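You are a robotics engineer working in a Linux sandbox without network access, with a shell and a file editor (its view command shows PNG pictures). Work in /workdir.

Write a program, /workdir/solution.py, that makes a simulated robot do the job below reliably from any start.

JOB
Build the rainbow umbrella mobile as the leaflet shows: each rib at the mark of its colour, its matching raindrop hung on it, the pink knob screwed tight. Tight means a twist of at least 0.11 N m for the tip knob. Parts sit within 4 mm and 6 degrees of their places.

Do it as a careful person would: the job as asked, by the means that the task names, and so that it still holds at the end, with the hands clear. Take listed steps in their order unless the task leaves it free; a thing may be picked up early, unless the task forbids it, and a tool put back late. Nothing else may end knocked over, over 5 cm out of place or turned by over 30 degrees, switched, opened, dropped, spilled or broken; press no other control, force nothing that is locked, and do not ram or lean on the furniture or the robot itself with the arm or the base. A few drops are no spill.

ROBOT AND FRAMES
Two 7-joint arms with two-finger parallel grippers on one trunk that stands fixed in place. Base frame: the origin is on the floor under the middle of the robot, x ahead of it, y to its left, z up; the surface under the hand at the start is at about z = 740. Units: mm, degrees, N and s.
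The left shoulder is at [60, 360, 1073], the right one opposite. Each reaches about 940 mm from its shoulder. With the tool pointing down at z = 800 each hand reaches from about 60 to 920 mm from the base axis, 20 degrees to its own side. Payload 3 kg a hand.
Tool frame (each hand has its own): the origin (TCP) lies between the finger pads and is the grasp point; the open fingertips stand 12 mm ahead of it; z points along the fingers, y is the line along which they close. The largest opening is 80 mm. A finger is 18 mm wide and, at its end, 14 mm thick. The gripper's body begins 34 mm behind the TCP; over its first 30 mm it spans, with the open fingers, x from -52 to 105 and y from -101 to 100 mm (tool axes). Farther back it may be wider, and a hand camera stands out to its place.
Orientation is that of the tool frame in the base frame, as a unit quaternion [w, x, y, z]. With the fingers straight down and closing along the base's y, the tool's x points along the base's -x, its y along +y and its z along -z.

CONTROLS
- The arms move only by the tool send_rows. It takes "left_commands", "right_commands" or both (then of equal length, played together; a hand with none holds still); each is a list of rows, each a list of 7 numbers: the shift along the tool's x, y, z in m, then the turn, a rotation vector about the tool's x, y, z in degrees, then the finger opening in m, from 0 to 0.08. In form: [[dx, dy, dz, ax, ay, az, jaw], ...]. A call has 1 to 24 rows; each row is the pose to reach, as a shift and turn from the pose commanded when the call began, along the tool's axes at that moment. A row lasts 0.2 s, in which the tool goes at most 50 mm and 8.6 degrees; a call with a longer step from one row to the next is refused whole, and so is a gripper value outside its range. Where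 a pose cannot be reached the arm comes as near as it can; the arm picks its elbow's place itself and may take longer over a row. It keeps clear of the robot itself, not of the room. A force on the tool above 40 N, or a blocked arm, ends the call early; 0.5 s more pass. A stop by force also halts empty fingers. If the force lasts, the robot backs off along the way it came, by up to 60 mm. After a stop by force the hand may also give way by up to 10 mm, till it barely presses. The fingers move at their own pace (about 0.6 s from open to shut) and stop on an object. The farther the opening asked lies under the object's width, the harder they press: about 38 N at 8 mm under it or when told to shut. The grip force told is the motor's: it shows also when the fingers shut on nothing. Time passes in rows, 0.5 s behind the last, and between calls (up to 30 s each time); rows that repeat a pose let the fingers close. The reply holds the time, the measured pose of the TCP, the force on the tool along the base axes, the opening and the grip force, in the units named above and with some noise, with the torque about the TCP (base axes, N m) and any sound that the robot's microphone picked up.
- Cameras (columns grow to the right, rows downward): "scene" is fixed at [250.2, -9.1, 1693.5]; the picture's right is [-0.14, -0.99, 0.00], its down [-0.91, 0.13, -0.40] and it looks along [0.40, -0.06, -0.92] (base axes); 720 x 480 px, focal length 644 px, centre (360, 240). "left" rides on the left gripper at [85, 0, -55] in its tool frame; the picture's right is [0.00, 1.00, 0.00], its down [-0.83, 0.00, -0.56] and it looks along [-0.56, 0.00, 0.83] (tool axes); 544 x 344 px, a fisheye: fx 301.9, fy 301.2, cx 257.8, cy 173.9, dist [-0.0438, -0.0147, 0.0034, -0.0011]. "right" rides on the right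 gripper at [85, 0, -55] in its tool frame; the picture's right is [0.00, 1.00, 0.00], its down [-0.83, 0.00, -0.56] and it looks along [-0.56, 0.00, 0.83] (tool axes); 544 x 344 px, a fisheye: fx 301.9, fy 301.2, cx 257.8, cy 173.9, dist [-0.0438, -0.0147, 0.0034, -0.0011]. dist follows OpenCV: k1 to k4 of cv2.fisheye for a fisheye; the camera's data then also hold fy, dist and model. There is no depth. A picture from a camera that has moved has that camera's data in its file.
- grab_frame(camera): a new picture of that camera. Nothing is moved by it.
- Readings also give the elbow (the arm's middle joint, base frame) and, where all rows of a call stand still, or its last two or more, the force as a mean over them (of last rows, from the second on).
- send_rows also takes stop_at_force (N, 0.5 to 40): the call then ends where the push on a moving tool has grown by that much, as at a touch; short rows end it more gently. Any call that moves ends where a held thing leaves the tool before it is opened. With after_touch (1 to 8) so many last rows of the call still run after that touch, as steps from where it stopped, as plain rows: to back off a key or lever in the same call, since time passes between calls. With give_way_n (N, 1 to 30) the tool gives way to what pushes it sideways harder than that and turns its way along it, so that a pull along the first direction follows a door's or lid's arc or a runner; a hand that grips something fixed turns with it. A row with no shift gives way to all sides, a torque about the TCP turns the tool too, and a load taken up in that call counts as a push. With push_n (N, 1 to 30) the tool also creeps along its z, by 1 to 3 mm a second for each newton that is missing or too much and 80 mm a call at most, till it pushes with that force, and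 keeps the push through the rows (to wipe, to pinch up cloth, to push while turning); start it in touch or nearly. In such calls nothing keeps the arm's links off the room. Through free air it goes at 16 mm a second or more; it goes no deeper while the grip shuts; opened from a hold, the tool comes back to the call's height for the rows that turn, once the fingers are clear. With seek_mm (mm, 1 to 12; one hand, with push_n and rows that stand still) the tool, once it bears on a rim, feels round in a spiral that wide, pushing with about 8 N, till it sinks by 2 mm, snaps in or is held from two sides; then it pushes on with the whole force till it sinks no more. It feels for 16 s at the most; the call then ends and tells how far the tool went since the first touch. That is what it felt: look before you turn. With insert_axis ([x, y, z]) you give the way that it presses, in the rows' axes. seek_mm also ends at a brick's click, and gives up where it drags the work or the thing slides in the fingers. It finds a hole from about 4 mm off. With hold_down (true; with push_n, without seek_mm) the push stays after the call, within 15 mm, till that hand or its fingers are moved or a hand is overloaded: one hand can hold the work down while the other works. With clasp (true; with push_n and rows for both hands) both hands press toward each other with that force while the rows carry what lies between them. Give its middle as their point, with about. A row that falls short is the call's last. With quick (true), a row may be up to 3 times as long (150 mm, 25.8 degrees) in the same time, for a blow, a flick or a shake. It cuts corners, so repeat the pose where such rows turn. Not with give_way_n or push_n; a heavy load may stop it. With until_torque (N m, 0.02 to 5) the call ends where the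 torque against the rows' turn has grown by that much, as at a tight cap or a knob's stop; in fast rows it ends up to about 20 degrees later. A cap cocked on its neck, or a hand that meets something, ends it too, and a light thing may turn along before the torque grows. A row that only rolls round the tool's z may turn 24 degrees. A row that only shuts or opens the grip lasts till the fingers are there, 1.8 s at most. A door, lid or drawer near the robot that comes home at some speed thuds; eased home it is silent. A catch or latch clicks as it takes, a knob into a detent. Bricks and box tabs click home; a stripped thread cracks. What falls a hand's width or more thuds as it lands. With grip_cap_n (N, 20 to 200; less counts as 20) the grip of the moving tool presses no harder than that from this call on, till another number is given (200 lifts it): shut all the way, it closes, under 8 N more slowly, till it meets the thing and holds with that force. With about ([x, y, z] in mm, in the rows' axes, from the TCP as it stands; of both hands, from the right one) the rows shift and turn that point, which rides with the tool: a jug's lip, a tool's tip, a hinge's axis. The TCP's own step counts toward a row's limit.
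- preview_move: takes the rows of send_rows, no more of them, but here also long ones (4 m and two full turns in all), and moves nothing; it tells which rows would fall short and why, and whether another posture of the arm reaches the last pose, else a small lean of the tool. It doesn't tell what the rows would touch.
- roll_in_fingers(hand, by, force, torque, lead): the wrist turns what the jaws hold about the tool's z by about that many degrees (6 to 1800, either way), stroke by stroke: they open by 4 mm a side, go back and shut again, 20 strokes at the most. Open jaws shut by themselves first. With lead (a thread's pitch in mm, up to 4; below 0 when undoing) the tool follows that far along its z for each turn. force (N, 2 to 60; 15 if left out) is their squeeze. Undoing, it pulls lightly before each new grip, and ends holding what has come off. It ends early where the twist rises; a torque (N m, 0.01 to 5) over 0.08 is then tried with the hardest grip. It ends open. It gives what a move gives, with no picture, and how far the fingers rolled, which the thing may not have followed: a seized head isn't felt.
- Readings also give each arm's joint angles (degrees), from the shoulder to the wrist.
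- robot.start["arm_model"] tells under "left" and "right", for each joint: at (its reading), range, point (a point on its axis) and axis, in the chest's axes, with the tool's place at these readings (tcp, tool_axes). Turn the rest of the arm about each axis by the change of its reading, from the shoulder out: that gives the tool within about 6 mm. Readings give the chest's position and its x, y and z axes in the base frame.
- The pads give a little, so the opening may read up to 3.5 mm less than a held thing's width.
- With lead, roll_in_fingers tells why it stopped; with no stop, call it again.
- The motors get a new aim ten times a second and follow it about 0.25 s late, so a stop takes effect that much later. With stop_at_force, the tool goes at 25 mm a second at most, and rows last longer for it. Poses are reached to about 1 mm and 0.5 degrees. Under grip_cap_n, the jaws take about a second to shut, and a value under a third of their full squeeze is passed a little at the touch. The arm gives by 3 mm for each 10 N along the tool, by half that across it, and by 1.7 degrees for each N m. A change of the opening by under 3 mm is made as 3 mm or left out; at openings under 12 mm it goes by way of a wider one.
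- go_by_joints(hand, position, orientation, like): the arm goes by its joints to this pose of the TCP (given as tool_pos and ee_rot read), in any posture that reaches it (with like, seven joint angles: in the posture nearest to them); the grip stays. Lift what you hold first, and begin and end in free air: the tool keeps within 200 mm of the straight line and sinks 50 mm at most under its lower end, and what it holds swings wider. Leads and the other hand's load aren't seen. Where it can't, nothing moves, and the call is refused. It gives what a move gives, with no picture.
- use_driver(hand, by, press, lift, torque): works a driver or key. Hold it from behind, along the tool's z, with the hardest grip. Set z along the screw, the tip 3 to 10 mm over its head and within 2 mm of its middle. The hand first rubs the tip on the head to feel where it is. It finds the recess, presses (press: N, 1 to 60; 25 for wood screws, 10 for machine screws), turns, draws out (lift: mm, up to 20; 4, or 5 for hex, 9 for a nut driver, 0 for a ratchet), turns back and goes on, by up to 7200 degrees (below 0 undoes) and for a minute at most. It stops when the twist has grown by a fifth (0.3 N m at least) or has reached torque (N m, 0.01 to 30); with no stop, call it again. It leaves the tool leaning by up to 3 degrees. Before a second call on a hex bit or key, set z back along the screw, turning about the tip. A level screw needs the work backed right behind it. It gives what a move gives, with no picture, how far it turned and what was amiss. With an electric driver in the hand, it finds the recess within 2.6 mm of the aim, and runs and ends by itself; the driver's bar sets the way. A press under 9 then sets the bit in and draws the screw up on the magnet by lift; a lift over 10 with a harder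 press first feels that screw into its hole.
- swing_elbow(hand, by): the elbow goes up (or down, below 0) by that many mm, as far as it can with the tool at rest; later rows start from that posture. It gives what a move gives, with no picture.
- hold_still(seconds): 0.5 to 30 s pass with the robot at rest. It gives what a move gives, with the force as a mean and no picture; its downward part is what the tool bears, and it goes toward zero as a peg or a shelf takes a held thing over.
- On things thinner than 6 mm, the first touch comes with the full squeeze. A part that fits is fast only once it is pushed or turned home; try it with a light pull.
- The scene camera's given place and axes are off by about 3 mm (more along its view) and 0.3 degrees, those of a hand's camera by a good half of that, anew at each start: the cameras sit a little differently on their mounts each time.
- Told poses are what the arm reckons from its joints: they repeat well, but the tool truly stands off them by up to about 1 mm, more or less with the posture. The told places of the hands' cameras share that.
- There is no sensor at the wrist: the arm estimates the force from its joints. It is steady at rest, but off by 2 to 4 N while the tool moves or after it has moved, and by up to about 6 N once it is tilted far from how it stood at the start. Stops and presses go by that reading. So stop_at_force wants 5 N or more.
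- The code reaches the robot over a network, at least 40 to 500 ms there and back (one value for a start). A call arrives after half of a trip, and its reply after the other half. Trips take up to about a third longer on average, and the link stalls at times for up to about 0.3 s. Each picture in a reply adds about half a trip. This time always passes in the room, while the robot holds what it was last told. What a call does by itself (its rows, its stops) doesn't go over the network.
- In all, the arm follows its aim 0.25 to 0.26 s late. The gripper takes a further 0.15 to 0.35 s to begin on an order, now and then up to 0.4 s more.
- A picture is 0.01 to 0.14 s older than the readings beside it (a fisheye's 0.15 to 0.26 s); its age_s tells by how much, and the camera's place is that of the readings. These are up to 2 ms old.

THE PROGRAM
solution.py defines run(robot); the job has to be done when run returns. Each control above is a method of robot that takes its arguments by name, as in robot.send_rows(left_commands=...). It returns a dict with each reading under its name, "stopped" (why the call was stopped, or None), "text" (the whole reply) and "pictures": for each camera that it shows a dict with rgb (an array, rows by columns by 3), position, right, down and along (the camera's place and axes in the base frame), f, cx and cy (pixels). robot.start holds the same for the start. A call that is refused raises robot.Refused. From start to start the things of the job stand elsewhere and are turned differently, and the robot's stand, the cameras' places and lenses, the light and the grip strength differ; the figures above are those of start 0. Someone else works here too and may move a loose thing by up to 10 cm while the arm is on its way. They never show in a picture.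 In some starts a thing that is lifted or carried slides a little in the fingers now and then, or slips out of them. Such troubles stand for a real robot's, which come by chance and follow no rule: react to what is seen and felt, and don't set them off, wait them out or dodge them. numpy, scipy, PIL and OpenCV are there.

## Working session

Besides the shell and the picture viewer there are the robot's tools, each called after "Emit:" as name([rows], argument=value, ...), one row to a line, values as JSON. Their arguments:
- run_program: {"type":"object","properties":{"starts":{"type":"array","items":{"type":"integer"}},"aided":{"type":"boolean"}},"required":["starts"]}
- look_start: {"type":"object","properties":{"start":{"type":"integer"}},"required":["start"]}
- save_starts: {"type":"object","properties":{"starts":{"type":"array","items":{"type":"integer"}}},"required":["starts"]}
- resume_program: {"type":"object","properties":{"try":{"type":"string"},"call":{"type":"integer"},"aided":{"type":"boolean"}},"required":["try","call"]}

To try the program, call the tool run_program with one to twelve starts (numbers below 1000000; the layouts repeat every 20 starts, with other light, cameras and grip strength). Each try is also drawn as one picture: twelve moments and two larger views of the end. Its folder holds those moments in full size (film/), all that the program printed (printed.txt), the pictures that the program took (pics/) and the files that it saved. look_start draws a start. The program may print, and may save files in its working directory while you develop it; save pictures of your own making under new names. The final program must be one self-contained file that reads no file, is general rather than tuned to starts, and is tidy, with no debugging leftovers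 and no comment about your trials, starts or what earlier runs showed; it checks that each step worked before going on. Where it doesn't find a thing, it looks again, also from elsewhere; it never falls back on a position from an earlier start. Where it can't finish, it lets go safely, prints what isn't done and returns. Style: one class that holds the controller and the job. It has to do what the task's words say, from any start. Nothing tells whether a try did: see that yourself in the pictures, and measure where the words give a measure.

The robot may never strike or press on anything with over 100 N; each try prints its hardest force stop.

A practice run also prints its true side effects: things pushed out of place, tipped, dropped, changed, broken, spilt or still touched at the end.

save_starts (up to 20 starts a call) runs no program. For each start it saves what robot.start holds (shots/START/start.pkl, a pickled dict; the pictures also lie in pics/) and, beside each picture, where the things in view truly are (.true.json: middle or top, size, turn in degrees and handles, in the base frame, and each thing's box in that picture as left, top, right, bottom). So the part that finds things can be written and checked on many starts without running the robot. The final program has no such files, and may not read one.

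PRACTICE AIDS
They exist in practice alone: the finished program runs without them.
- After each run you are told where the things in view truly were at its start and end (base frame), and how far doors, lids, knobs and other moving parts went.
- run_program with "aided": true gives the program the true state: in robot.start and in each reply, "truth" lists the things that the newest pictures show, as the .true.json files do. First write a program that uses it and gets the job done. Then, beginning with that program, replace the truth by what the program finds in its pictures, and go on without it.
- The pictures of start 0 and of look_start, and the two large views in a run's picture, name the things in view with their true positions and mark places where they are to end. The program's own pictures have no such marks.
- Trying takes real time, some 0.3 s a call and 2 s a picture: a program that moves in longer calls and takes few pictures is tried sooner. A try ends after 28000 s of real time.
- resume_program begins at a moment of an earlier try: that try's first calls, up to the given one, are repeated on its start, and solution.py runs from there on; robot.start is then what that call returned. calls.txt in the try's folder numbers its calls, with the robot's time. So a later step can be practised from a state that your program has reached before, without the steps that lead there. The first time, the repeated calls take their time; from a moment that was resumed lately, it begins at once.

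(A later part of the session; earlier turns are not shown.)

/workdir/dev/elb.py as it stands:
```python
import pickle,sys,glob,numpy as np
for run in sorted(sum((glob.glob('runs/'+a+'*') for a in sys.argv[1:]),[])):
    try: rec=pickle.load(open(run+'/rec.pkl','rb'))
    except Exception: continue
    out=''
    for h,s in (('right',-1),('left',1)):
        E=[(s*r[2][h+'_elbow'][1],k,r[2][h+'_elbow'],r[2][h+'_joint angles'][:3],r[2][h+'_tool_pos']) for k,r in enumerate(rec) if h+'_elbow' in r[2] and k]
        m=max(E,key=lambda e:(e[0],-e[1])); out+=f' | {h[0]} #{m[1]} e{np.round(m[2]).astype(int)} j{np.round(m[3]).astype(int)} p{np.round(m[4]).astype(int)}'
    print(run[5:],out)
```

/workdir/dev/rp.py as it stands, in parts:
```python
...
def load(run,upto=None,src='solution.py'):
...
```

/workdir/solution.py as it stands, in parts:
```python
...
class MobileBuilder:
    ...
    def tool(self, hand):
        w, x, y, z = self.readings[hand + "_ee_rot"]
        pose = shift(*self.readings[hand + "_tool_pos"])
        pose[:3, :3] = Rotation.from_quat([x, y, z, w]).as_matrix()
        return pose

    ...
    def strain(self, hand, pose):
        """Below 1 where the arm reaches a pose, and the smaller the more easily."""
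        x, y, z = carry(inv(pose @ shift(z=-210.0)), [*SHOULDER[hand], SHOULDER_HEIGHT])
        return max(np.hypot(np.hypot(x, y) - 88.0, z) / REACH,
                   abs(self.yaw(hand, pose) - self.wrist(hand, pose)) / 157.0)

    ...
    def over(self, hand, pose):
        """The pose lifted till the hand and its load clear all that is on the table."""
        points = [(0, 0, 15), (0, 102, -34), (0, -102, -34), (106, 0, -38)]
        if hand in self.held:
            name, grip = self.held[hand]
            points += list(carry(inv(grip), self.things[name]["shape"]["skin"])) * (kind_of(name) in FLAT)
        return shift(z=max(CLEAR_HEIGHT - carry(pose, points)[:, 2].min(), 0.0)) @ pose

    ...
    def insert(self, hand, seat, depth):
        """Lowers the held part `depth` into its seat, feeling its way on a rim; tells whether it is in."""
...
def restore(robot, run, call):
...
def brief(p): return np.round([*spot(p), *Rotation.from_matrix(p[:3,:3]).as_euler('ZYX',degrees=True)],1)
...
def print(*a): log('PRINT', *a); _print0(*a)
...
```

Emit:
run_program(starts=[703,700,701,706,708,710,713,716])

```text
start 703: the program ran to its end; ended at 1825 s after 879 calls; force stops 0; side effects: none; picture: runs/053_start703/film.png
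truly, at the start (base frame, mm): mobile stand middle [729.0, -33.0, 824.0], turned 63.0 degrees; umbrella rib middle [545.0, 183.0, 779.0], turned 90.0 degrees; raindrop pendant middle [650.0, -287.0, 784.0], turned -90.0 degrees; umbrella rib middle [650.0, 183.0, 779.0], turned 90.0 degrees; raindrop pendant middle [714.0, -287.0, 784.0], turned -90.0 degrees; umbrella rib middle [755.0, 183.0, 779.0], turned 90.0 degrees; raindrop pendant middle [554.0, -223.0, 784.0], turned -90.0 degrees; umbrella rib middle [615.0, 183.0, 779.0], turned 90.0 degrees; raindrop pendant middle [618.0, -223.0, 784.0], turned -90.0 degrees; umbrella rib middle [720.0, 183.0, 779.0], turned 90.0 degrees; raindrop pendant middle [682.0, -223.0, 784.0], turned -90.0 degrees; umbrella rib middle [580.0, 183.0, 779.0], turned 90.0 degrees; raindrop pendant middle [746.0, -223.0, 784.0], turned -90.0 degrees; umbrella rib middle [685.0, 183.0, 779.0], turned 90.0 degrees; raindrop pendant middle [586.0, -287.0, 784.0], turned -90.0 degrees; crown ring middle [520.0, 54.0, 746.0], turned -22.0 degrees
truly, at the end (base frame, mm): mobile stand middle [568.0, -37.0, 824.0], turned -15.0 degrees; umbrella rib middle [556.0, 24.0, 850.0], turned 101.0 degrees; raindrop pendant middle [549.0, 65.0, 821.0], turned -169.0 degrees; umbrella rib middle [513.0, -8.0, 850.0], turned 152.0 degrees; raindrop pendant middle [476.0, 11.0, 821.0], turned -117.0 degrees; umbrella rib middle [511.0, -62.0, 849.0], turned -157.0 degrees; raindrop pendant middle [472.0, -78.0, 821.0], turned -67.0 degrees; umbrella rib middle [552.0, -97.0, 849.0], turned -104.0 degrees; raindrop pendant middle [541.0, -138.0, 821.0], turned -15.0 degrees; umbrella rib middle [605.0, -87.0, 849.0], turned -53.0 degrees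; raindrop pendant middle [629.0, -120.0, 821.0], turned -144.0 degrees; umbrella rib middle [630.0, -40.0, 849.0], turned -3.0 degrees; raindrop pendant middle [672.0, -43.0, 821.0], turned -92.0 degrees; umbrella rib middle [609.0, 9.0, 850.0], turned 49.0 degrees; raindrop pendant middle [589.0, -337.0, 781.0], turned 91.0 degrees; crown ring middle [568.0, -38.0, 892.0], turned -6.0 degrees
ring: the ring has slipped out
orange rib: the left hand did not get where it should
green rib: the left hand did not get where it should
knob: the knob has slipped out
knob: the stand was in the way of the knob
knob: the knob slid in the fingers
knob: the fingers met something at the knob
knob: the fingers met something at the knob
knob: the fingers met something at the knob
orange raindrop: the orange raindrop has slipped out
orange raindrop: there is no way to take the orange raindrop
yellow raindrop: the yellow raindrop has slipped out
yellow raindrop: the yellow raindrop hangs askew
yellow raindrop: the yellow raindrop hangs askew
orange raindrop: there is no way to take the orange raindrop
orange raindrop: there is no way to take the orange raindrop
purple raindrop: the purple raindrop is not to be seen
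purple raindrop: the purple raindrop had to be laid out
purple raindrop: the right hand did not get where it should
purple raindrop: the right hand did not get where it should
purple raindrop: the right hand did not get where it should
purple raindrop: the right hand did not get where it should
purple raindrop: the right hand did not get where it should
purple raindrop: the right hand did not get where it should
hands: the right hand did not get where it should
not done: hang raindrop (purple raindrop)
not done: inspect (mobile)

start 700: the program ran to its end; ended at 552 s after 257 calls; force stops 0; side effects: none; picture: runs/053_start700/film.png
truly, at the start (base frame, mm): mobile stand middle [576.0, -27.0, 824.0], turned 145.0 degrees; umbrella rib middle [495.0, 183.0, 779.0], turned 90.0 degrees; raindrop pendant middle [600.0, -287.0, 784.0], turned -90.0 degrees; umbrella rib middle [600.0, 183.0, 779.0], turned 90.0 degrees; raindrop pendant middle [664.0, -287.0, 784.0], turned -90.0 degrees; umbrella rib middle [705.0, 183.0, 779.0], turned 90.0 degrees; raindrop pendant middle [504.0, -223.0, 784.0], turned -90.0 degrees; umbrella rib middle [565.0, 183.0, 779.0], turned 90.0 degrees; raindrop pendant middle [568.0, -223.0, 784.0], turned -90.0 degrees; umbrella rib middle [670.0, 183.0, 779.0], turned 90.0 degrees; raindrop pendant middle [632.0, -223.0, 784.0], turned -90.0 degrees; umbrella rib middle [530.0, 183.0, 779.0], turned 90.0 degrees; raindrop pendant middle [696.0, -223.0, 784.0], turned -90.0 degrees; umbrella rib middle [635.0, 183.0, 779.0], turned 90.0 degrees; raindrop pendant middle [536.0, -287.0, 784.0], turned -90.0 degrees; crown ring middle [430.0, -223.0, 746.0], turned -35.0 degrees
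truly, at the end (base frame, mm): mobile stand middle [551.0, -34.0, 824.0], turned 131.0 degrees; umbrella rib middle [526.0, -91.0, 849.0], turned -114.0 degrees; raindrop pendant middle [600.0, -287.0, 784.0], turned -90.0 degrees; umbrella rib middle [580.0, -89.0, 849.0], turned -62.0 degrees; raindrop pendant middle [664.0, -287.0, 784.0], turned -90.0 degrees; umbrella rib middle [613.0, -45.0, 849.0], turned -11.0 degrees; raindrop pendant middle [504.0, -223.0, 784.0], turned -90.0 degrees; umbrella rib middle [599.0, 7.0, 849.0], turned 40.0 degrees; raindrop pendant middle [568.0, -223.0, 784.0], turned -90.0 degrees; umbrella rib middle [549.0, 29.0, 849.0], turned 92.0 degrees; raindrop pendant middle [632.0, -223.0, 784.0], turned -90.0 degrees; umbrella rib middle [501.0, 3.0, 849.0], turned 143.0 degrees; raindrop pendant middle [696.0, -223.0, 784.0], turned -90.0 degrees; umbrella rib middle [491.0, -50.0, 849.0], turned -165.0 degrees; raindrop pendant middle [536.0, -287.0, 784.0], turned -90.0 degrees; crown ring middle [552.0, -34.0, 893.0], turned 57.0 degrees
knob: the knob has slipped out
knob: the knob is not to be seen
knob: there is no room to lay out the knob
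not done: start knob (knob)
not done: tighten knob (knob)
not done: hang raindrop (red raindrop, orange raindrop, yellow raindrop, green raindrop, teal raindrop, blue raindrop, purple raindrop)
not done: inspect (mobile)

start 701: the program ran to its end; ended at 1194 s after 552 calls; force stops 0; side effects: none; picture: runs/053_start701/film.png
truly, at the start (base frame, mm): mobile stand middle [661.0, -86.0, 824.0], turned 44.0 degrees; umbrella rib middle [495.0, 183.0, 779.0], turned 90.0 degrees; raindrop pendant middle [600.0, -287.0, 784.0], turned -90.0 degrees; umbrella rib middle [600.0, 183.0, 779.0], turned 90.0 degrees; raindrop pendant middle [664.0, -287.0, 784.0], turned -90.0 degrees; umbrella rib middle [705.0, 183.0, 779.0], turned 90.0 degrees; raindrop pendant middle [504.0, -223.0, 784.0], turned -90.0 degrees; umbrella rib middle [565.0, 183.0, 779.0], turned 90.0 degrees; raindrop pendant middle [568.0, -223.0, 784.0], turned -90.0 degrees; umbrella rib middle [670.0, 183.0, 779.0], turned 90.0 degrees; raindrop pendant middle [632.0, -223.0, 784.0], turned -90.0 degrees; umbrella rib middle [530.0, 183.0, 779.0], turned 90.0 degrees; raindrop pendant middle [696.0, -223.0, 784.0], turned -90.0 degrees; umbrella rib middle [635.0, 183.0, 779.0], turned 90.0 degrees; raindrop pendant middle [536.0, -287.0, 784.0], turned -90.0 degrees; crown ring middle [567.0, 61.0, 746.0], turned 117.0 degrees
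truly, at the end (base frame, mm): mobile stand middle [555.0, -43.0, 824.0], turned -109.0 degrees; umbrella rib middle [616.0, -36.0, 850.0], turned 6.0 degrees; raindrop pendant middle [658.0, -32.0, 821.0], turned -84.0 degrees; umbrella rib middle [587.0, 10.0, 850.0], turned 59.0 degrees; raindrop pendant middle [609.0, 46.0, 821.0], turned -31.0 degrees; umbrella rib middle [534.0, 16.0, 850.0], turned 109.0 degrees; raindrop pendant middle [520.0, 55.0, 821.0], turned -159.0 degrees; umbrella rib middle [496.0, -22.0, 850.0], turned 160.0 degrees; raindrop pendant middle [458.0, -8.0, 821.0], turned -111.0 degrees; umbrella rib middle [502.0, -75.0, 850.0], turned -148.0 degrees; raindrop pendant middle [468.0, -97.0, 821.0], turned -57.0 degrees; umbrella rib middle [548.0, -104.0, 850.0], turned -96.0 degrees; raindrop pendant middle [543.0, -146.0, 821.0], turned 174.0 degrees; umbrella rib middle [599.0, -86.0, 850.0], turned -45.0 degrees; raindrop pendant middle [628.0, -116.0, 821.0], turned -135.0 degrees; crown ring middle [555.0, -43.0, 892.0], turned -13.0 degrees
knob: the knob has slipped out
ring: the ring has slipped out
green rib: the green rib has slipped out
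yellow raindrop: the yellow raindrop hangs askew
blue raindrop: the blue raindrop is not between the fingers

start 706: the program ran to its end; ended at 1256 s after 592 calls; force stops 1, the hardest at 40 N; side effects: none; picture: runs/053_start706/film.png
truly, at the start (base frame, mm): mobile stand middle [696.0, -31.0, 824.0], turned 31.0 degrees; umbrella rib middle [495.0, 183.0, 779.0], turned 90.0 degrees; raindrop pendant middle [600.0, -287.0, 784.0], turned -90.0 degrees; umbrella rib middle [600.0, 183.0, 779.0], turned 90.0 degrees; raindrop pendant middle [664.0, -287.0, 784.0], turned -90.0 degrees; umbrella rib middle [705.0, 183.0, 779.0], turned 90.0 degrees; raindrop pendant middle [504.0, -223.0, 784.0], turned -90.0 degrees; umbrella rib middle [565.0, 183.0, 779.0], turned 90.0 degrees; raindrop pendant middle [568.0, -223.0, 784.0], turned -90.0 degrees; umbrella rib middle [670.0, 183.0, 779.0], turned 90.0 degrees; raindrop pendant middle [632.0, -223.0, 784.0], turned -90.0 degrees; umbrella rib middle [530.0, 183.0, 779.0], turned 90.0 degrees; raindrop pendant middle [696.0, -223.0, 784.0], turned -90.0 degrees; umbrella rib middle [635.0, 183.0, 779.0], turned 90.0 degrees; raindrop pendant middle [536.0, -287.0, 784.0], turned -90.0 degrees; crown ring middle [470.0, -44.0, 746.0], turned 166.0 degrees
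truly, at the end (base frame, mm): mobile stand middle [551.0, -36.0, 824.0], turned -71.0 degrees; umbrella rib middle [596.0, 7.0, 849.0], turned 44.0 degrees; raindrop pendant middle [627.0, 36.0, 821.0], turned -46.0 degrees; umbrella rib middle [546.0, 26.0, 850.0], turned 96.0 degrees; raindrop pendant middle [541.0, 65.0, 821.0], turned -173.0 degrees; umbrella rib middle [499.0, -3.0, 850.0], turned 148.0 degrees; raindrop pendant middle [464.0, 20.0, 821.0], turned -123.0 degrees; umbrella rib middle [492.0, -55.0, 850.0], turned -163.0 degrees; raindrop pendant middle [453.0, -67.0, 821.0], turned -73.0 degrees; umbrella rib middle [530.0, -94.0, 850.0], turned -110.0 degrees; raindrop pendant middle [516.0, -131.0, 821.0], turned -22.0 degrees; umbrella rib middle [583.0, -89.0, 850.0], turned -60.0 degrees; raindrop pendant middle [602.0, -122.0, 821.0], turned -151.0 degrees; umbrella rib middle [613.0, -44.0, 850.0], turned -7.0 degrees; raindrop pendant middle [655.0, -49.0, 821.0], turned -97.0 degrees; crown ring middle [551.0, -37.0, 892.0], turned 4.0 degrees
ring: the ring has slipped out
knob: the knob has slipped out
purple raindrop: the purple raindrop has slipped out
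purple raindrop: the stand was in the way of the purple raindrop
mobile: not in place: red raindrop

start 708: the program ran to its end; ended at 1093 s after 469 calls; force stops 0; side effects: none; picture: runs/053_start708/film.png
truly, at the start (base frame, mm): mobile stand middle [625.0, -15.0, 824.0], turned 160.0 degrees; umbrella rib middle [495.0, 183.0, 779.0], turned 90.0 degrees; raindrop pendant middle [600.0, -287.0, 784.0], turned -90.0 degrees; umbrella rib middle [600.0, 183.0, 779.0], turned 90.0 degrees; raindrop pendant middle [664.0, -287.0, 784.0], turned -90.0 degrees; umbrella rib middle [705.0, 183.0, 779.0], turned 90.0 degrees; raindrop pendant middle [504.0, -223.0, 784.0], turned -90.0 degrees; umbrella rib middle [565.0, 183.0, 779.0], turned 90.0 degrees; raindrop pendant middle [568.0, -223.0, 784.0], turned -90.0 degrees; umbrella rib middle [670.0, 183.0, 779.0], turned 90.0 degrees; raindrop pendant middle [632.0, -223.0, 784.0], turned -90.0 degrees; umbrella rib middle [530.0, 183.0, 779.0], turned 90.0 degrees; raindrop pendant middle [696.0, -223.0, 784.0], turned -90.0 degrees; umbrella rib middle [635.0, 183.0, 779.0], turned 90.0 degrees; raindrop pendant middle [536.0, -287.0, 784.0], turned -90.0 degrees; crown ring middle [758.0, -37.0, 746.0], turned 47.0 degrees
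truly, at the end (base frame, mm): mobile stand middle [551.0, -33.0, 824.0], turned 94.0 degrees; umbrella rib middle [496.0, -63.0, 850.0], turned -152.0 degrees; raindrop pendant middle [461.0, -82.0, 821.0], turned -61.0 degrees; umbrella rib middle [541.0, -94.0, 850.0], turned -99.0 degrees; raindrop pendant middle [535.0, -133.0, 821.0], turned -8.0 degrees; umbrella rib middle [593.0, -79.0, 850.0], turned -47.0 degrees; raindrop pendant middle [621.0, -109.0, 821.0], turned -137.0 degrees; umbrella rib middle [613.0, -28.0, 850.0], turned 5.0 degrees; raindrop pendant middle [654.0, -25.0, 821.0], turned -86.0 degrees; umbrella rib middle [585.0, 19.0, 850.0], turned 57.0 degrees; raindrop pendant middle [608.0, 54.0, 821.0], turned -33.0 degrees; umbrella rib middle [532.0, 26.0, 850.0], turned 108.0 degrees; raindrop pendant middle [519.0, 66.0, 821.0], turned -162.0 degrees; umbrella rib middle [493.0, -10.0, 849.0], turned 159.0 degrees; raindrop pendant middle [454.0, 5.0, 821.0], turned -111.0 degrees; crown ring middle [551.0, -33.0, 892.0], turned 65.0 degrees
purple rib: the left hand did not get where it should
purple rib: the purple rib has slipped out
green raindrop: the green raindrop hangs askew

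start 710: the program ran to its end; ended at 1109 s after 515 calls; force stops 0; side effects: none; picture: runs/053_start710/film.png
truly, at the start (base frame, mm): mobile stand middle [548.0, -39.0, 824.0], turned -90.0 degrees; umbrella rib middle [495.0, 183.0, 779.0], turned 90.0 degrees; raindrop pendant middle [600.0, -287.0, 784.0], turned -90.0 degrees; umbrella rib middle [600.0, 183.0, 779.0], turned 90.0 degrees; raindrop pendant middle [664.0, -287.0, 784.0], turned -90.0 degrees; umbrella rib middle [705.0, 183.0, 779.0], turned 90.0 degrees; raindrop pendant middle [504.0, -223.0, 784.0], turned -90.0 degrees; umbrella rib middle [565.0, 183.0, 779.0], turned 90.0 degrees; raindrop pendant middle [568.0, -223.0, 784.0], turned -90.0 degrees; umbrella rib middle [670.0, 183.0, 779.0], turned 90.0 degrees; raindrop pendant middle [632.0, -223.0, 784.0], turned -90.0 degrees; umbrella rib middle [530.0, 183.0, 779.0], turned 90.0 degrees; raindrop pendant middle [696.0, -223.0, 784.0], turned -90.0 degrees; umbrella rib middle [635.0, 183.0, 779.0], turned 90.0 degrees; raindrop pendant middle [536.0, -287.0, 784.0], turned -90.0 degrees; crown ring middle [717.0, -6.0, 746.0], turned 170.0 degrees
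truly, at the end (base frame, mm): mobile stand middle [553.0, -36.0, 824.0], turned 95.0 degrees; umbrella rib middle [500.0, -68.0, 850.0], turned -150.0 degrees; raindrop pendant middle [464.0, -89.0, 821.0], turned -60.0 degrees; umbrella rib middle [544.0, -98.0, 849.0], turned -98.0 degrees; raindrop pendant middle [539.0, -138.0, 821.0], turned -5.0 degrees; umbrella rib middle [596.0, -81.0, 850.0], turned -47.0 degrees; raindrop pendant middle [624.0, -111.0, 821.0], turned -139.0 degrees; umbrella rib middle [615.0, -31.0, 850.0], turned 5.0 degrees; raindrop pendant middle [657.0, -28.0, 821.0], turned -84.0 degrees; umbrella rib middle [588.0, 16.0, 850.0], turned 57.0 degrees; raindrop pendant middle [611.0, 51.0, 821.0], turned -34.0 degrees; umbrella rib middle [535.0, 23.0, 850.0], turned 108.0 degrees; raindrop pendant middle [522.0, 63.0, 821.0], turned -161.0 degrees; umbrella rib middle [496.0, -13.0, 850.0], turned 158.0 degrees; raindrop pendant middle [458.0, 2.0, 821.0], turned -110.0 degrees; crown ring middle [553.0, -36.0, 892.0], turned 6.0 degrees
knob: the knob has slipped out
red rib: the red rib has slipped out
ring: the ring has slipped out
orange raindrop: the right hand did not get where it should

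start 713: the program ran to its end; ended at 2003 s after 1140 calls; force stops 0; side effects: mobile rib yellow on the floor; picture: runs/053_start713/film.png
truly, at the start (base frame, mm): mobile stand middle [628.0, -20.0, 824.0], turned -137.0 degrees; umbrella rib middle [495.0, 183.0, 779.0], turned 90.0 degrees; raindrop pendant middle [600.0, -287.0, 784.0], turned -90.0 degrees; umbrella rib middle [600.0, 183.0, 779.0], turned 90.0 degrees; raindrop pendant middle [664.0, -287.0, 784.0], turned -90.0 degrees; umbrella rib middle [705.0, 183.0, 779.0], turned 90.0 degrees; raindrop pendant middle [504.0, -223.0, 784.0], turned -90.0 degrees; umbrella rib middle [565.0, 183.0, 779.0], turned 90.0 degrees; raindrop pendant middle [568.0, -223.0, 784.0], turned -90.0 degrees; umbrella rib middle [670.0, 183.0, 779.0], turned 90.0 degrees; raindrop pendant middle [632.0, -223.0, 784.0], turned -90.0 degrees; umbrella rib middle [530.0, 183.0, 779.0], turned 90.0 degrees; raindrop pendant middle [696.0, -223.0, 784.0], turned -90.0 degrees; umbrella rib middle [635.0, 183.0, 779.0], turned 90.0 degrees; raindrop pendant middle [536.0, -287.0, 784.0], turned -90.0 degrees; crown ring middle [469.0, -105.0, 746.0], turned 127.0 degrees
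truly, at the end (base frame, mm): mobile stand middle [551.0, -36.0, 824.0], turned -127.0 degrees; umbrella rib middle [612.0, -48.0, 849.0], turned -11.0 degrees; raindrop pendant middle [600.0, -287.0, 784.0], turned -90.0 degrees; umbrella rib middle [599.0, 4.0, 849.0], turned 40.0 degrees; raindrop pendant middle [664.0, -287.0, 784.0], turned -90.0 degrees; umbrella rib middle [261.0, 293.0, 2.0], turned 79.0 degrees; raindrop pendant middle [504.0, -223.0, 784.0], turned -90.0 degrees; umbrella rib middle [501.0, 2.0, 849.0], turned 143.0 degrees; raindrop pendant middle [568.0, -223.0, 784.0], turned -90.0 degrees; umbrella rib middle [490.0, -51.0, 849.0], turned -166.0 degrees; raindrop pendant middle [632.0, -223.0, 784.0], turned -90.0 degrees; umbrella rib middle [525.0, -93.0, 849.0], turned -114.0 degrees; raindrop pendant middle [696.0, -223.0, 784.0], turned -90.0 degrees; umbrella rib middle [580.0, -91.0, 849.0], turned -62.0 degrees; raindrop pendant middle [536.0, -287.0, 784.0], turned -90.0 degrees; crown ring middle [661.0, -378.0, 746.0], turned 126.0 degrees
yellow rib: the yellow rib has slipped out
yellow rib: the yellow rib was not found
yellow rib: the yellow rib was not found
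yellow rib: the yellow rib was not found
yellow rib: the yellow rib was not found
yellow rib: the yellow rib was not found
yellow rib: the yellow rib was not found
yellow rib: the yellow rib was not found
yellow rib: the yellow rib was not found
yellow rib: the yellow rib was not found
yellow rib: the yellow rib was not found
yellow rib: the yellow rib was not found
yellow rib: the yellow rib was not found
yellow rib: the yellow rib was not found
yellow rib: the yellow rib was not found
yellow rib: the yellow rib was not found
teal rib: the teal rib has slipped out
yellow rib: the yellow rib was not found
yellow rib: the yellow rib was not found
yellow rib: the yellow rib was not found
yellow rib: the yellow rib was not found
yellow rib: the yellow rib was not found
yellow rib: the yellow rib was not found
yellow rib: the yellow rib was not found
yellow rib: the yellow rib was not found
yellow rib: the yellow rib was not found
yellow rib: the yellow rib was not found
yellow rib: the yellow rib was not found
yellow rib: the yellow rib was not found
yellow rib: the yellow rib was not found
yellow rib: the yellow rib was not found
yellow rib: the yellow rib was not found
yellow rib: the yellow rib was not found
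yellow rib: the yellow rib was not found
yellow rib: the yellow rib was not found
yellow rib: the yellow rib was not found
yellow rib: the yellow rib was not found
yellow rib: the yellow rib was not found
yellow rib: the yellow rib was not found
yellow rib: the yellow rib was not found
yellow rib: the yellow rib was not found
not done: mount rib (yellow rib)
not done: put ring (ring)
not done: start knob (knob)
not done: tighten knob (knob)
not done: hang raindrop (red raindrop, orange raindrop, yellow raindrop, green raindrop, teal raindrop, blue raindrop, purple raindrop)
not done: inspect (mobile)

start 716: the program ran to its end; ended at 997 s after 470 calls; force stops 0; side effects: none; picture: runs/053_start716/film.png
truly, at the start (base frame, mm): mobile stand middle [754.0, -96.0, 824.0], turned -39.0 degrees; umbrella rib middle [545.0, 83.0, 779.0], turned 90.0 degrees; raindrop pendant middle [650.0, -387.0, 784.0], turned -90.0 degrees; umbrella rib middle [650.0, 83.0, 779.0], turned 90.0 degrees; raindrop pendant middle [714.0, -387.0, 784.0], turned -90.0 degrees; umbrella rib middle [755.0, 83.0, 779.0], turned 90.0 degrees; raindrop pendant middle [554.0, -323.0, 784.0], turned -90.0 degrees; umbrella rib middle [615.0, 83.0, 779.0], turned 90.0 degrees; raindrop pendant middle [618.0, -323.0, 784.0], turned -90.0 degrees; umbrella rib middle [720.0, 83.0, 779.0], turned 90.0 degrees; raindrop pendant middle [682.0, -323.0, 784.0], turned -90.0 degrees; umbrella rib middle [580.0, 83.0, 779.0], turned 90.0 degrees; raindrop pendant middle [746.0, -323.0, 784.0], turned -90.0 degrees; umbrella rib middle [685.0, 83.0, 779.0], turned 90.0 degrees; raindrop pendant middle [586.0, -387.0, 784.0], turned -90.0 degrees; crown ring middle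 [484.0, 7.0, 746.0], turned 149.0 degrees
truly, at the end (base frame, mm): mobile stand middle [591.0, -136.0, 824.0], turned -29.0 degrees; umbrella rib middle [595.0, -74.0, 849.0], turned 87.0 degrees; raindrop pendant middle [650.0, -387.0, 784.0], turned -90.0 degrees; umbrella rib middle [545.0, -94.0, 849.0], turned 138.0 degrees; raindrop pendant middle [714.0, -387.0, 784.0], turned -90.0 degrees; umbrella rib middle [530.0, -147.0, 849.0], turned -170.0 degrees; raindrop pendant middle [554.0, -323.0, 784.0], turned -90.0 degrees; umbrella rib middle [560.0, -190.0, 849.0], turned -119.0 degrees; raindrop pendant middle [618.0, -323.0, 784.0], turned -90.0 degrees; umbrella rib middle [615.0, -194.0, 849.0], turned -67.0 degrees; raindrop pendant middle [682.0, -323.0, 784.0], turned -90.0 degrees; umbrella rib middle [652.0, -153.0, 849.0], turned -16.0 degrees; raindrop pendant middle [746.0, -323.0, 784.0], turned -90.0 degrees; umbrella rib middle [642.0, -100.0, 849.0], turned 35.0 degrees; raindrop pendant middle [586.0, -387.0, 784.0], turned -90.0 degrees; crown ring middle [607.0, -158.0, 891.0], turned -161.0 degrees
orange rib: the orange rib has slipped out
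orange rib: the stand was in the way of the orange rib
green rib: the green rib has slipped out
green rib: there is no way to take the green rib
green rib: the green rib is not between the fingers
green rib: the green rib had to be laid out
ring: the ring has slipped out
ring: the ring is not to be seen
ring: there is no way to take the ring
not done: put ring (ring)
not done: start knob (knob)
not done: tighten knob (knob)
not done: hang raindrop (red raindrop, orange raindrop, yellow raindrop, green raindrop, teal raindrop, blue raindrop, purple raindrop)
not done: inspect (mobile)
```

```bash
cd /workdir; for s in 703 700 701 706 708 710 713 716; do echo "== $s"; grep -n "^DROP\|^FOUND\|leant\|over 40\|above 40\|blocked" runs/053_start$s/log.txt | cut -c1-170 | head -24; done; python3 dev/elb.py 053
```

```text
== 703
63:DROP ring [520.5  52.2 801.1   0.   -0.    0. ]
90:FOUND ring [521.   53.8 740.   -0.    0.    0. ]
215:DROP orange rib [649.9 143.2 762.2  90.2   0.5  -0.1]
311:DROP green rib [614.5 143.  775.   90.    0.3   0.2]
504:DROP knob [ 581.1 -274.9  945.1  -44.5    0.     0. ]
558:FOUND knob [ 571.6 -144.7  757.8   81.3   57.7  180. ]
626:FOUND knob [ 571.3 -144.4  757.4   81.4   55.  -180. ]
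740:FOUND knob [ 590.6 -376.4  738.8  -28.8    0.     0. ]
801:FOUND knob [ 590.3 -376.3  739.2   84.1    0.     0. ]
861:FOUND knob [ 590.6 -376.4  738.8 -148.9    0.     0. ]
1005:DROP orange raindrop [ 714.3 -287.8  864.7  -90.5   -0.7    0. ]
1031:FOUND orange raindrop [ 652.1 -287.   761.2  -89.6    0.    90. ]
1044:DROP yellow raindrop [ 553.  -224.3  972.   -90.2   -0.2    0. ]
1066:FOUND yellow raindrop [ 457.9 -231.7  742.  -102.9    0.    90. ]
1201:FOUND orange raindrop [ 652.1 -287.3  760.9  -89.5    0.    90. ]
1262:FOUND orange raindrop [ 652.3 -287.3  761.1  -89.9   -0.    90. ]
1323:FOUND orange raindrop [ 652.1 -287.3  761.8  -89.6   -0.    90. ]
1461:FOUND purple raindrop [ 587.1 -309.   776.8   90.2  -59.7    0.2]
1507:FOUND purple raindrop [666.5 197.8 759.  100.    0.   90. ]
== 700
49:DROP knob [446.2 -87.7 942.5 -97.5  -0.1   0. ]
102:FOUND knob [ 511.4 -110.7  756.6  -77.7   56.4  180. ]
482:FOUND knob [ 540.5 -398.9  750.5   89.6   87.6    0. ]
== 701
64:DROP knob [ 540.2 -381.6  870.8 -104.7    0.2   -0. ]
130:FOUND knob [ 540.5 -382.4  738.9  116.9    0.     0. ]
147:DROP ring [ 647.2 -322.1  945.5  -13.     0.1   -0.2]
179:FOUND ring [ 628.3 -371.2  740.    -0.     0.    -0. ]
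391:DROP green rib [568.3 -65.4 959.5 -63.3  -0.3  -0.3]
430:FOUND green rib [ 719.9 -304.3  757.5   46.2    9.8  -80. ]
1268:FOUND blue raindrop [ 695.2 -214.4  785.8   88.9   21.1   -2.8]
== 706
64:DROP ring [469.7 -45.2 760.4   0.    0.    0. ]
87:FOUND ring [470.7 -42.8 740.   -0.    0.    0. ]
452:DROP knob [ 541.3 -381.8  924.2   89.6   -0.1    0.2]
510:FOUND knob [ 542.3 -381.   740.3   89.4    0.     0. ]
856:DROP purple raindrop [689.  -50.8 893.6 -95.6   0.   -2. ]
883:FOUND purple raindrop [687.6 -51.4 785.  -95.1   0.    0. ]
921:FOUND purple raindrop [687.8 -51.5 785.  -95.7  -0.    0. ]
== 708
290:DROP purple rib [635.1 142.7 774.6  90.2   0.4  -0.2]
318:FOUND purple rib [635.2 142.6 755.7  90.3   0.1   0.1]
== 710
50:DROP knob [ 436.1  -99.5  881.5 -109.1   -0.4    0.1]
106:FOUND knob [436.8 -98.7 739.9 167.4   0.    0. ]
168:DROP red rib [495.1 143.7 959.1  90.2  -0.2   0.3]
190:FOUND red rib [494.7 143.8 756.4  90.    0.    0.3]
460:DROP ring [ 661.2 -378.3  842.6   75.1   -0.2    0.1]
487:FOUND ring [ 662.3 -377.3  740.    -0.     0.     0. ]
688:DROP orange raindrop [ 664.9 -287.   805.5  -90.1   -0.3   -0.1]
== 713
198:DROP yellow rib [542.5  -0.2 944.8  90.6  -0.1  -0.1]
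901:DROP teal rib [621.6  72.6 958.9 126.    0.3   0.3]
925:FOUND teal rib [ 727.2  -62.7  797.   -51.4   20.2 -179.8]
== 716
142:DROP orange rib [ 561.5 -119.7  883.4  138.2    0.2   -0.2]
171:FOUND orange rib [ 671.8  -74.2  746.2 -138.1  -19.8   90.2]
210:FOUND orange rib [ 675.6  -71.3  742.  -132.     0.    90. ]
341:DROP green rib [616.3  44.  835.   90.4  -0.1  -0.3]
367:FOUND green rib [ 582.1  140.5  765.3   68.1   14.3 -100.3]
425:FOUND green rib [ 582.2  140.9  765.9   68.    14.6 -100.7]
464:FOUND green rib [ 572.2  149.6  760.8   48.5   10.6 -104.3]
509:FOUND green rib [717.3 -68.3 742.   70.2  -0.  -90. ]
685:DROP ring [ 599.4 -153.3  944.7   40.6    0.2   -0.3]
707:FOUND ring [ 585.3 -478.   740.     0.     0.    -0. ]
782:FOUND ring [576.2 266.  740.    0.    0.    0. ]
053_start700  | r #60 e[   6 -401 1393] j[ 18 -25 -16] p[ 470 -356 1080] | l #205 e[  34  395 1397] j[ 20 -20 -17] p[ 489  340 1059]
053_start701  | r #451 e[  45 -389 1398] j[ 41 -20  -8] p[ 440 -116 1023] | l #480 e[-135  409 1331] j[ 12 -52  -6] p[ 340  340 1131]
053_start703  | r #38 e[   5 -396 1393] j[ 15 -25 -14] p[ 470 -357 1080] | l #810 e[-133  420 1330] j[ 14 -53  -8] p[ 340  340 1130]
053_start706  | r #74 e[   5 -391 1393] j[ 13 -25 -12] p[ 470 -357 1080] | l #541 e[-132  414 1331] j[ 13 -52  -7] p[ 341  340 1130]
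053_start708  | r #469 e[   6 -395 1393] j[ 15 -25 -14] p[ 470 -357 1080] | l #209 e[-138  400 1330] j[ 10 -53  -4] p[ 339  340 1130]
053_start710  | r #259 e[ 253 -400 1333] j[-20  23  19] p[ 700 -387  966] | l #354 e[-133  418 1330] j[ 14 -53  -7] p[ 340  339 1131]
053_start713  | r #106 e[   6 -392 1393] j[ 14 -25 -13] p[ 470 -357 1080] | l #327 e[  33  439 1389] j[ 38 -25 -34] p[ 476  344 1040]
053_start716  | r #22 e[ 294 -420 1293] j[-15  33   2] p[ 590 -478  756] | l #411 e[-132  427 1329] j[ 16 -53  -9] p[ 339  340 1130]
```

```bash
cd /workdir; grep -c . runs/053_start703/log.txt; sed -n 1440,1570p runs/053_start703/log.txt | grep -v "^   fit\|hardest press\|head pan[^|]*$" | sed "s/{'hand.*like': \[[^]]*\]}//; s/{'stop_at_force': \([0-9]*\).0}/f\1/; s/stopped in row [0-9]* ([a-z]* hand): //; s/ M [-0-9.]* / /; s/  */ /g" | cut -c1-170 | tail -62
```

```text
1665
#770 send r 6 p [ 469.5 -357.2 1080.4] F [2.2 0.4 0.5] w 25.9 t 1626.0 
#771 send l 13 p [ 531.8 263.3 1040.6] F [-1. 2.2 0.1] w 79.7 t 1629.5 
#772 send l 12 p [693.4 199.9 965. ] F [-0.9 1.1 1. ] w 79.7 t 1632.5 
#773 go_b l 0 p [693.4 199.9 965.1] F [-1.2 0.2 0.5] w 79.7 t 1633.7 
#774 picture left
#775 send l 12 p [663.8 243.1 964.7] F [-0.4 -0.3 -0.2] w 79.7 t 1636.8 
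#776 go_b l 0 p [663.7 242.8 965.1] F [-0.3 1. -1. ] w 79.7 t 1638.0 
#777 picture left
#778 send l 12 p [617.5 221.5 964.8] F [-1.2 0.5 -0.4] w 79.7 t 1641.1 
#779 picture left
#780 send l 12 p [631.4 170.8 965. ] F [0.9 1. 0. ] w 79.7 t 1644.2 
#781 go_b l 0 p [630.9 170.6 965.4] F [ 0.1 0.2 -0.5] w 79.7 t 1645.4 
#782 picture left
FOUND purple raindrop [666.5 197.8 759. 100. 0. 90. ]
#783 send l 5 p [640.8 193.3 959.6] F [-1.7 0. 0.2] w 49.6 t 1649.5 
#784 send l 16 f8 p [639.9 193. 884.9] F [-0.2 1. 1.9] w 49.6 t 1653.3 
#785 send l 15 f8 p [639.4 192.7 819.6] F [-0.9 1.5 1. ] w 49.6 t 1657.1 
#786 picture left
#787 send l 11 f8 p [639.7 192.4 777.1] F [-0.1 1.3 -0.1] w 49.6 t 1660.0 
#788 send l 12 f7 p [639.6 192.9 770.2] F [0.1 1. 0.1] w 49.6 t 1662.2 STOP the force on the tool changed by as much as was asked; the c
#789 send l 2 p [639.5 192.8 770.3] F [-1.1 0.6 0.4] w 34.9 t 1663.8 
#790 send l 4 p [639.5 192.9 795. ] F [-0.1 -0.2 -2.5] w 34.9 t 1665.2 
TOOK purple raindrop left [ 0.2 11.4 -27.1 -179.3 66.1 -89.3] use 1 w 34.9
#791 send l 6 p [639.2 193.5 960. ] F [-0.1 0.3 -1.5] w 34.9 t 1667.0 
#792 send l 20 p [ 560.7 -38.1 1040.1] F [-3. 2.9 -0.2] w 34.9 t 1671.6 
#793 go_b l 0 p [ 561.2 -38.4 1040.6] F [-3.3 2.4 0.9] w 34.9 t 1673.0 
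#794 send r 6 p [ 620.3 -358.2 1009.2] F [0.7 0.2 2.3] w 25.9 t 1674.8 
#795 send r 8 p [ 560.1 -125.4 1112. ] F [1.3 0. 2.3] w 25.9 t 1677.0 
#796 picture right
#797 send r 12 f8 p [ 568. -92.7 1079.6] F [0.6 1. 4.1] w 25.9 t 1680.1 
#798 send r 2 p [ 568. -92.8 1079.6] F [0.6 1.1 4.1] w 3.8 t 1681.5 
#799 send l 2 p [ 560.9 -38.3 1040.2] F [-2.6 2.1 -0.1] w 48.9 t 1682.8 
#800 send l 7 p [ 560.8 5.2 1082. ] F [-2.2 1.8 1.4] w 48.9 t 1684.8 
#801 send l 16 p [ 490.5 339.5 1060.8] F [-1. 0.8 -0.6] w 48.9 t 1688.6 
#802 send l 6 p [ 340.3 340.1 1129.3] F [-0.5 1.7 1. ] w 48.9 t 1690.4 
#803 send r 8 p [ 560.6 -158. 1025.4] F [3.2 0.8 3.6] w 3.8 t 1692.6 
#804 send r 3 p [ 559.9 -157.3 1019.9] F [ 2.2 -0.1 3.4] w 3.8 t 1693.8 
#805 send l 18 p [ 544.4 5.9 1095.9] F [-2.3 3. -0.2] w 48.9 t 1698.0 
#806 picture left
#807 send l 18 p [ 489.3 340.5 1061.4] F [-0.1 -0.9 -0.7] w 48.9 t 1702.3 
#808 send l 6 p [ 340. 340.3 1130.5] F [-0.8 0.7 -0.7] w 48.9 t 1704.0 
#809 picture right
 far end [-0.52 0. -0.28]
#810 send r 3 p [ 559.5 -157.2 1027.4] F [2.1 0.2 1.9] w 3.8 t 1705.5 
#811 send r 20 p [ 663.5 60.7 1028.2] F [2.3 0. 2.1] w 3.8 t 1710.1 
#812 go_b r 0 p [ 663. 60.7 1028.5] F [2.3 1. 2.1] w 3.8 t 1711.3 
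#813 picture right
 far end [1.65 0.01 0.93]
#814 send r 9 p [662.8 62.4 863.5] F [3. 1.5 2.9] w 3.8 t 1714.1 
#815 picture right
 far end [1.27 0. 0.71]
#816 send r 6 p [662. 61.1 964.2] F [2.2 0.2 1.6] w 3.8 t 1715.6 
PRINT purple raindrop: the right hand did not get where it should
#817 send r 6 p [661.3 61. 967.3] F [2.1 0.4 1.2] w 3.8 t 1716.6 
#818 send r 7 p [661.1 60. 976.2] F [2.1 0.7 0.9] w 3.8 t 1717.6 
#819 send r 4 p [658.9 59.1 987.8] F [2.7 0.8 2. ] w 3.8 t 1718.6 
PRINT purple raindrop: the right hand did not get where it should
#820 send r 6 p [658.6 58.5 991.2] F [1.3 1. 1.5] w 3.8 t 1719.6 
#821 send r 5 p [ 657.7 58. 1001.1] F [2.1 1.3 1.3] w 3.8 t 1720.6 
#822 send r 3 p [ 657.1 57.7 1007.5] F [1.8 0.8 1.4] w 3.8 t 1721.4 
PRINT purple raindrop: the right hand did not get where it should
#823 send r 6 p [ 655.7 56.7 1010.9] F [2.6 1.1 1.9] w 3.8 t 1722.4 
```

View /workdir/runs/053_start703/film.png

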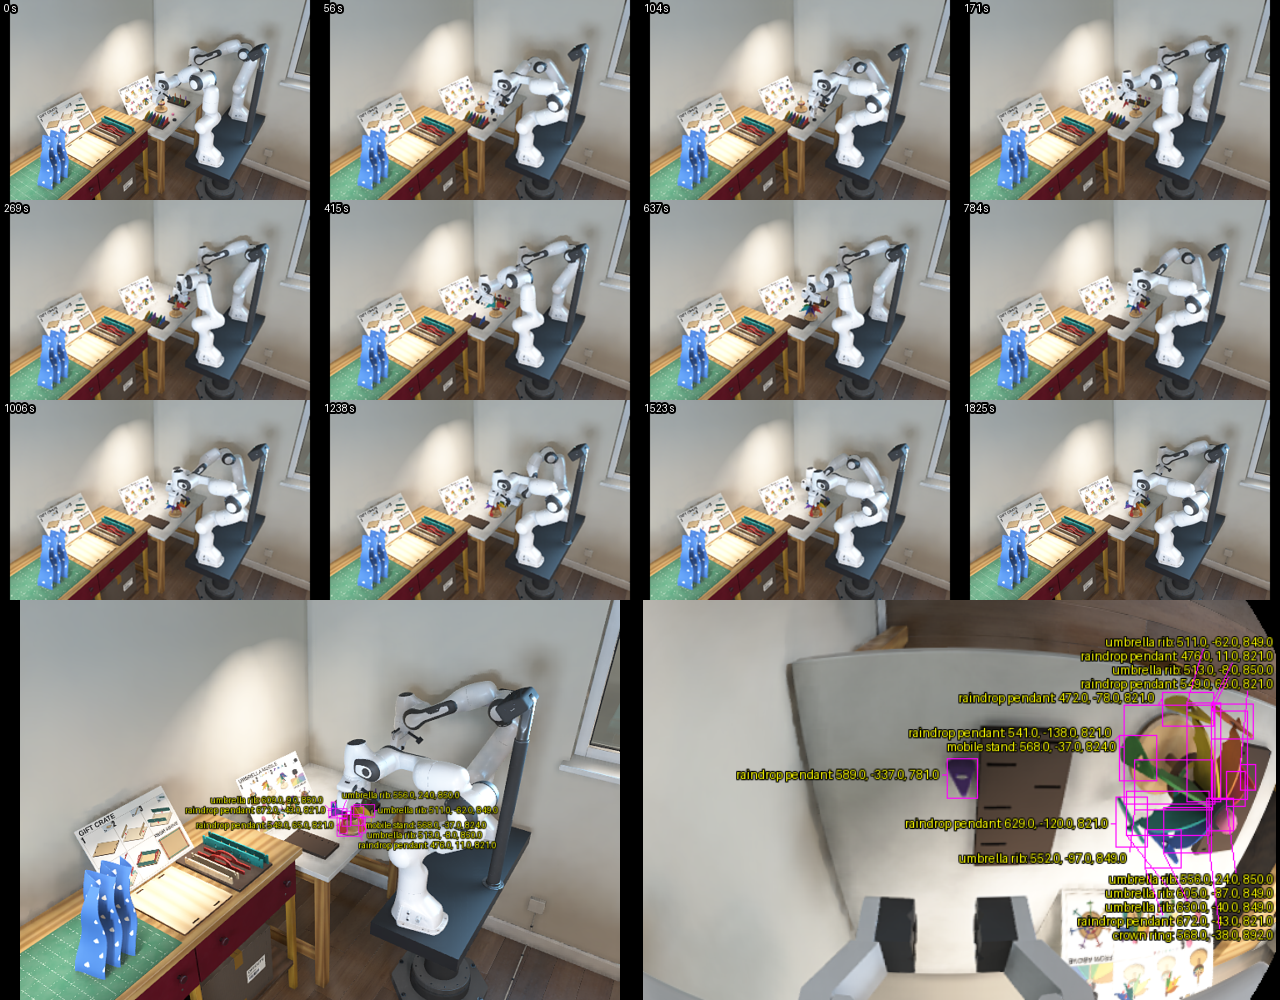

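```bash
cd /workdir; python3 - <<'EOF'
import sys; sys.path.insert(0,'/workdir')
import pickle, numpy as np
from solution import *
import solution as S
rec=pickle.load(open('runs/053_start703/rec.pkl','rb'))
class R: start={}
for n in (811,814,816,817,818,819,822,830):
    b=S.restore(R,'053_start703',n)
    t=b.tool('right'); c=b.over('right',t)
    print(n, brief(t), 'strain %.3f corner z %.0f strain %.3f'%(b.strain('right',t), c[2,3], b.strain('right',c)), rec[n][2]['right_joint angles'], [l for l in rec[n][2]['text'].split('\n') if not l.startswith(('left','right','clock','chest'))])
print(b.site[:3,3])
EOF
```

```text
811 [ 663.5   60.7 1028.2  -41.2    3.3  176.3] strain 0.950 corner z 1028 strain 0.950 [19.7, 43.7, 24.1, 62.3, -14.0, 81.2, -98.0] []
814 [662.8  62.4 863.5 -41.6   3.1 163.5] strain 0.987 corner z 1025 strain 1.017 [32.3, 65.2, 6.8, 43.5, -6.7, 88.3, -101.6] []
816 [662.   61.1 964.2 -41.8   3.1 163.6] strain 0.998 corner z 1025 strain 1.015 [33.5, 66.1, 6.2, 27.0, -6.1, 103.7, -102.5] []
817 [661.3  61.  967.3 -41.6   3.1 163.5] strain 0.998 corner z 1025 strain 1.015 [33.6, 66.5, 6.0, 25.9, -6.1, 104.5, -102.6] []
818 [661.1  60.  976.2 -41.6   3.1 163.7] strain 0.998 corner z 1025 strain 1.012 [34.8, 64.6, 1.4, 27.9, -2.0, 104.1, -103.5] []
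819 [658.9  59.1 987.8 -41.6   3.1 163.7] strain 0.998 corner z 1025 strain 1.009 [34.8, 64.1, 1.4, 27.2, -2.0, 105.4, -103.4] []
822 [ 657.1   57.7 1007.5  -41.6    3.1  164.1] strain 0.998 corner z 1025 strain 1.004 [35.0, 64.6, 0.7, 23.3, -1.4, 108.3, -103.6] []Traceback (most recent call last):
  File "<stdin>", line 10, in <module>
KeyError: 'right_joint angles'
```

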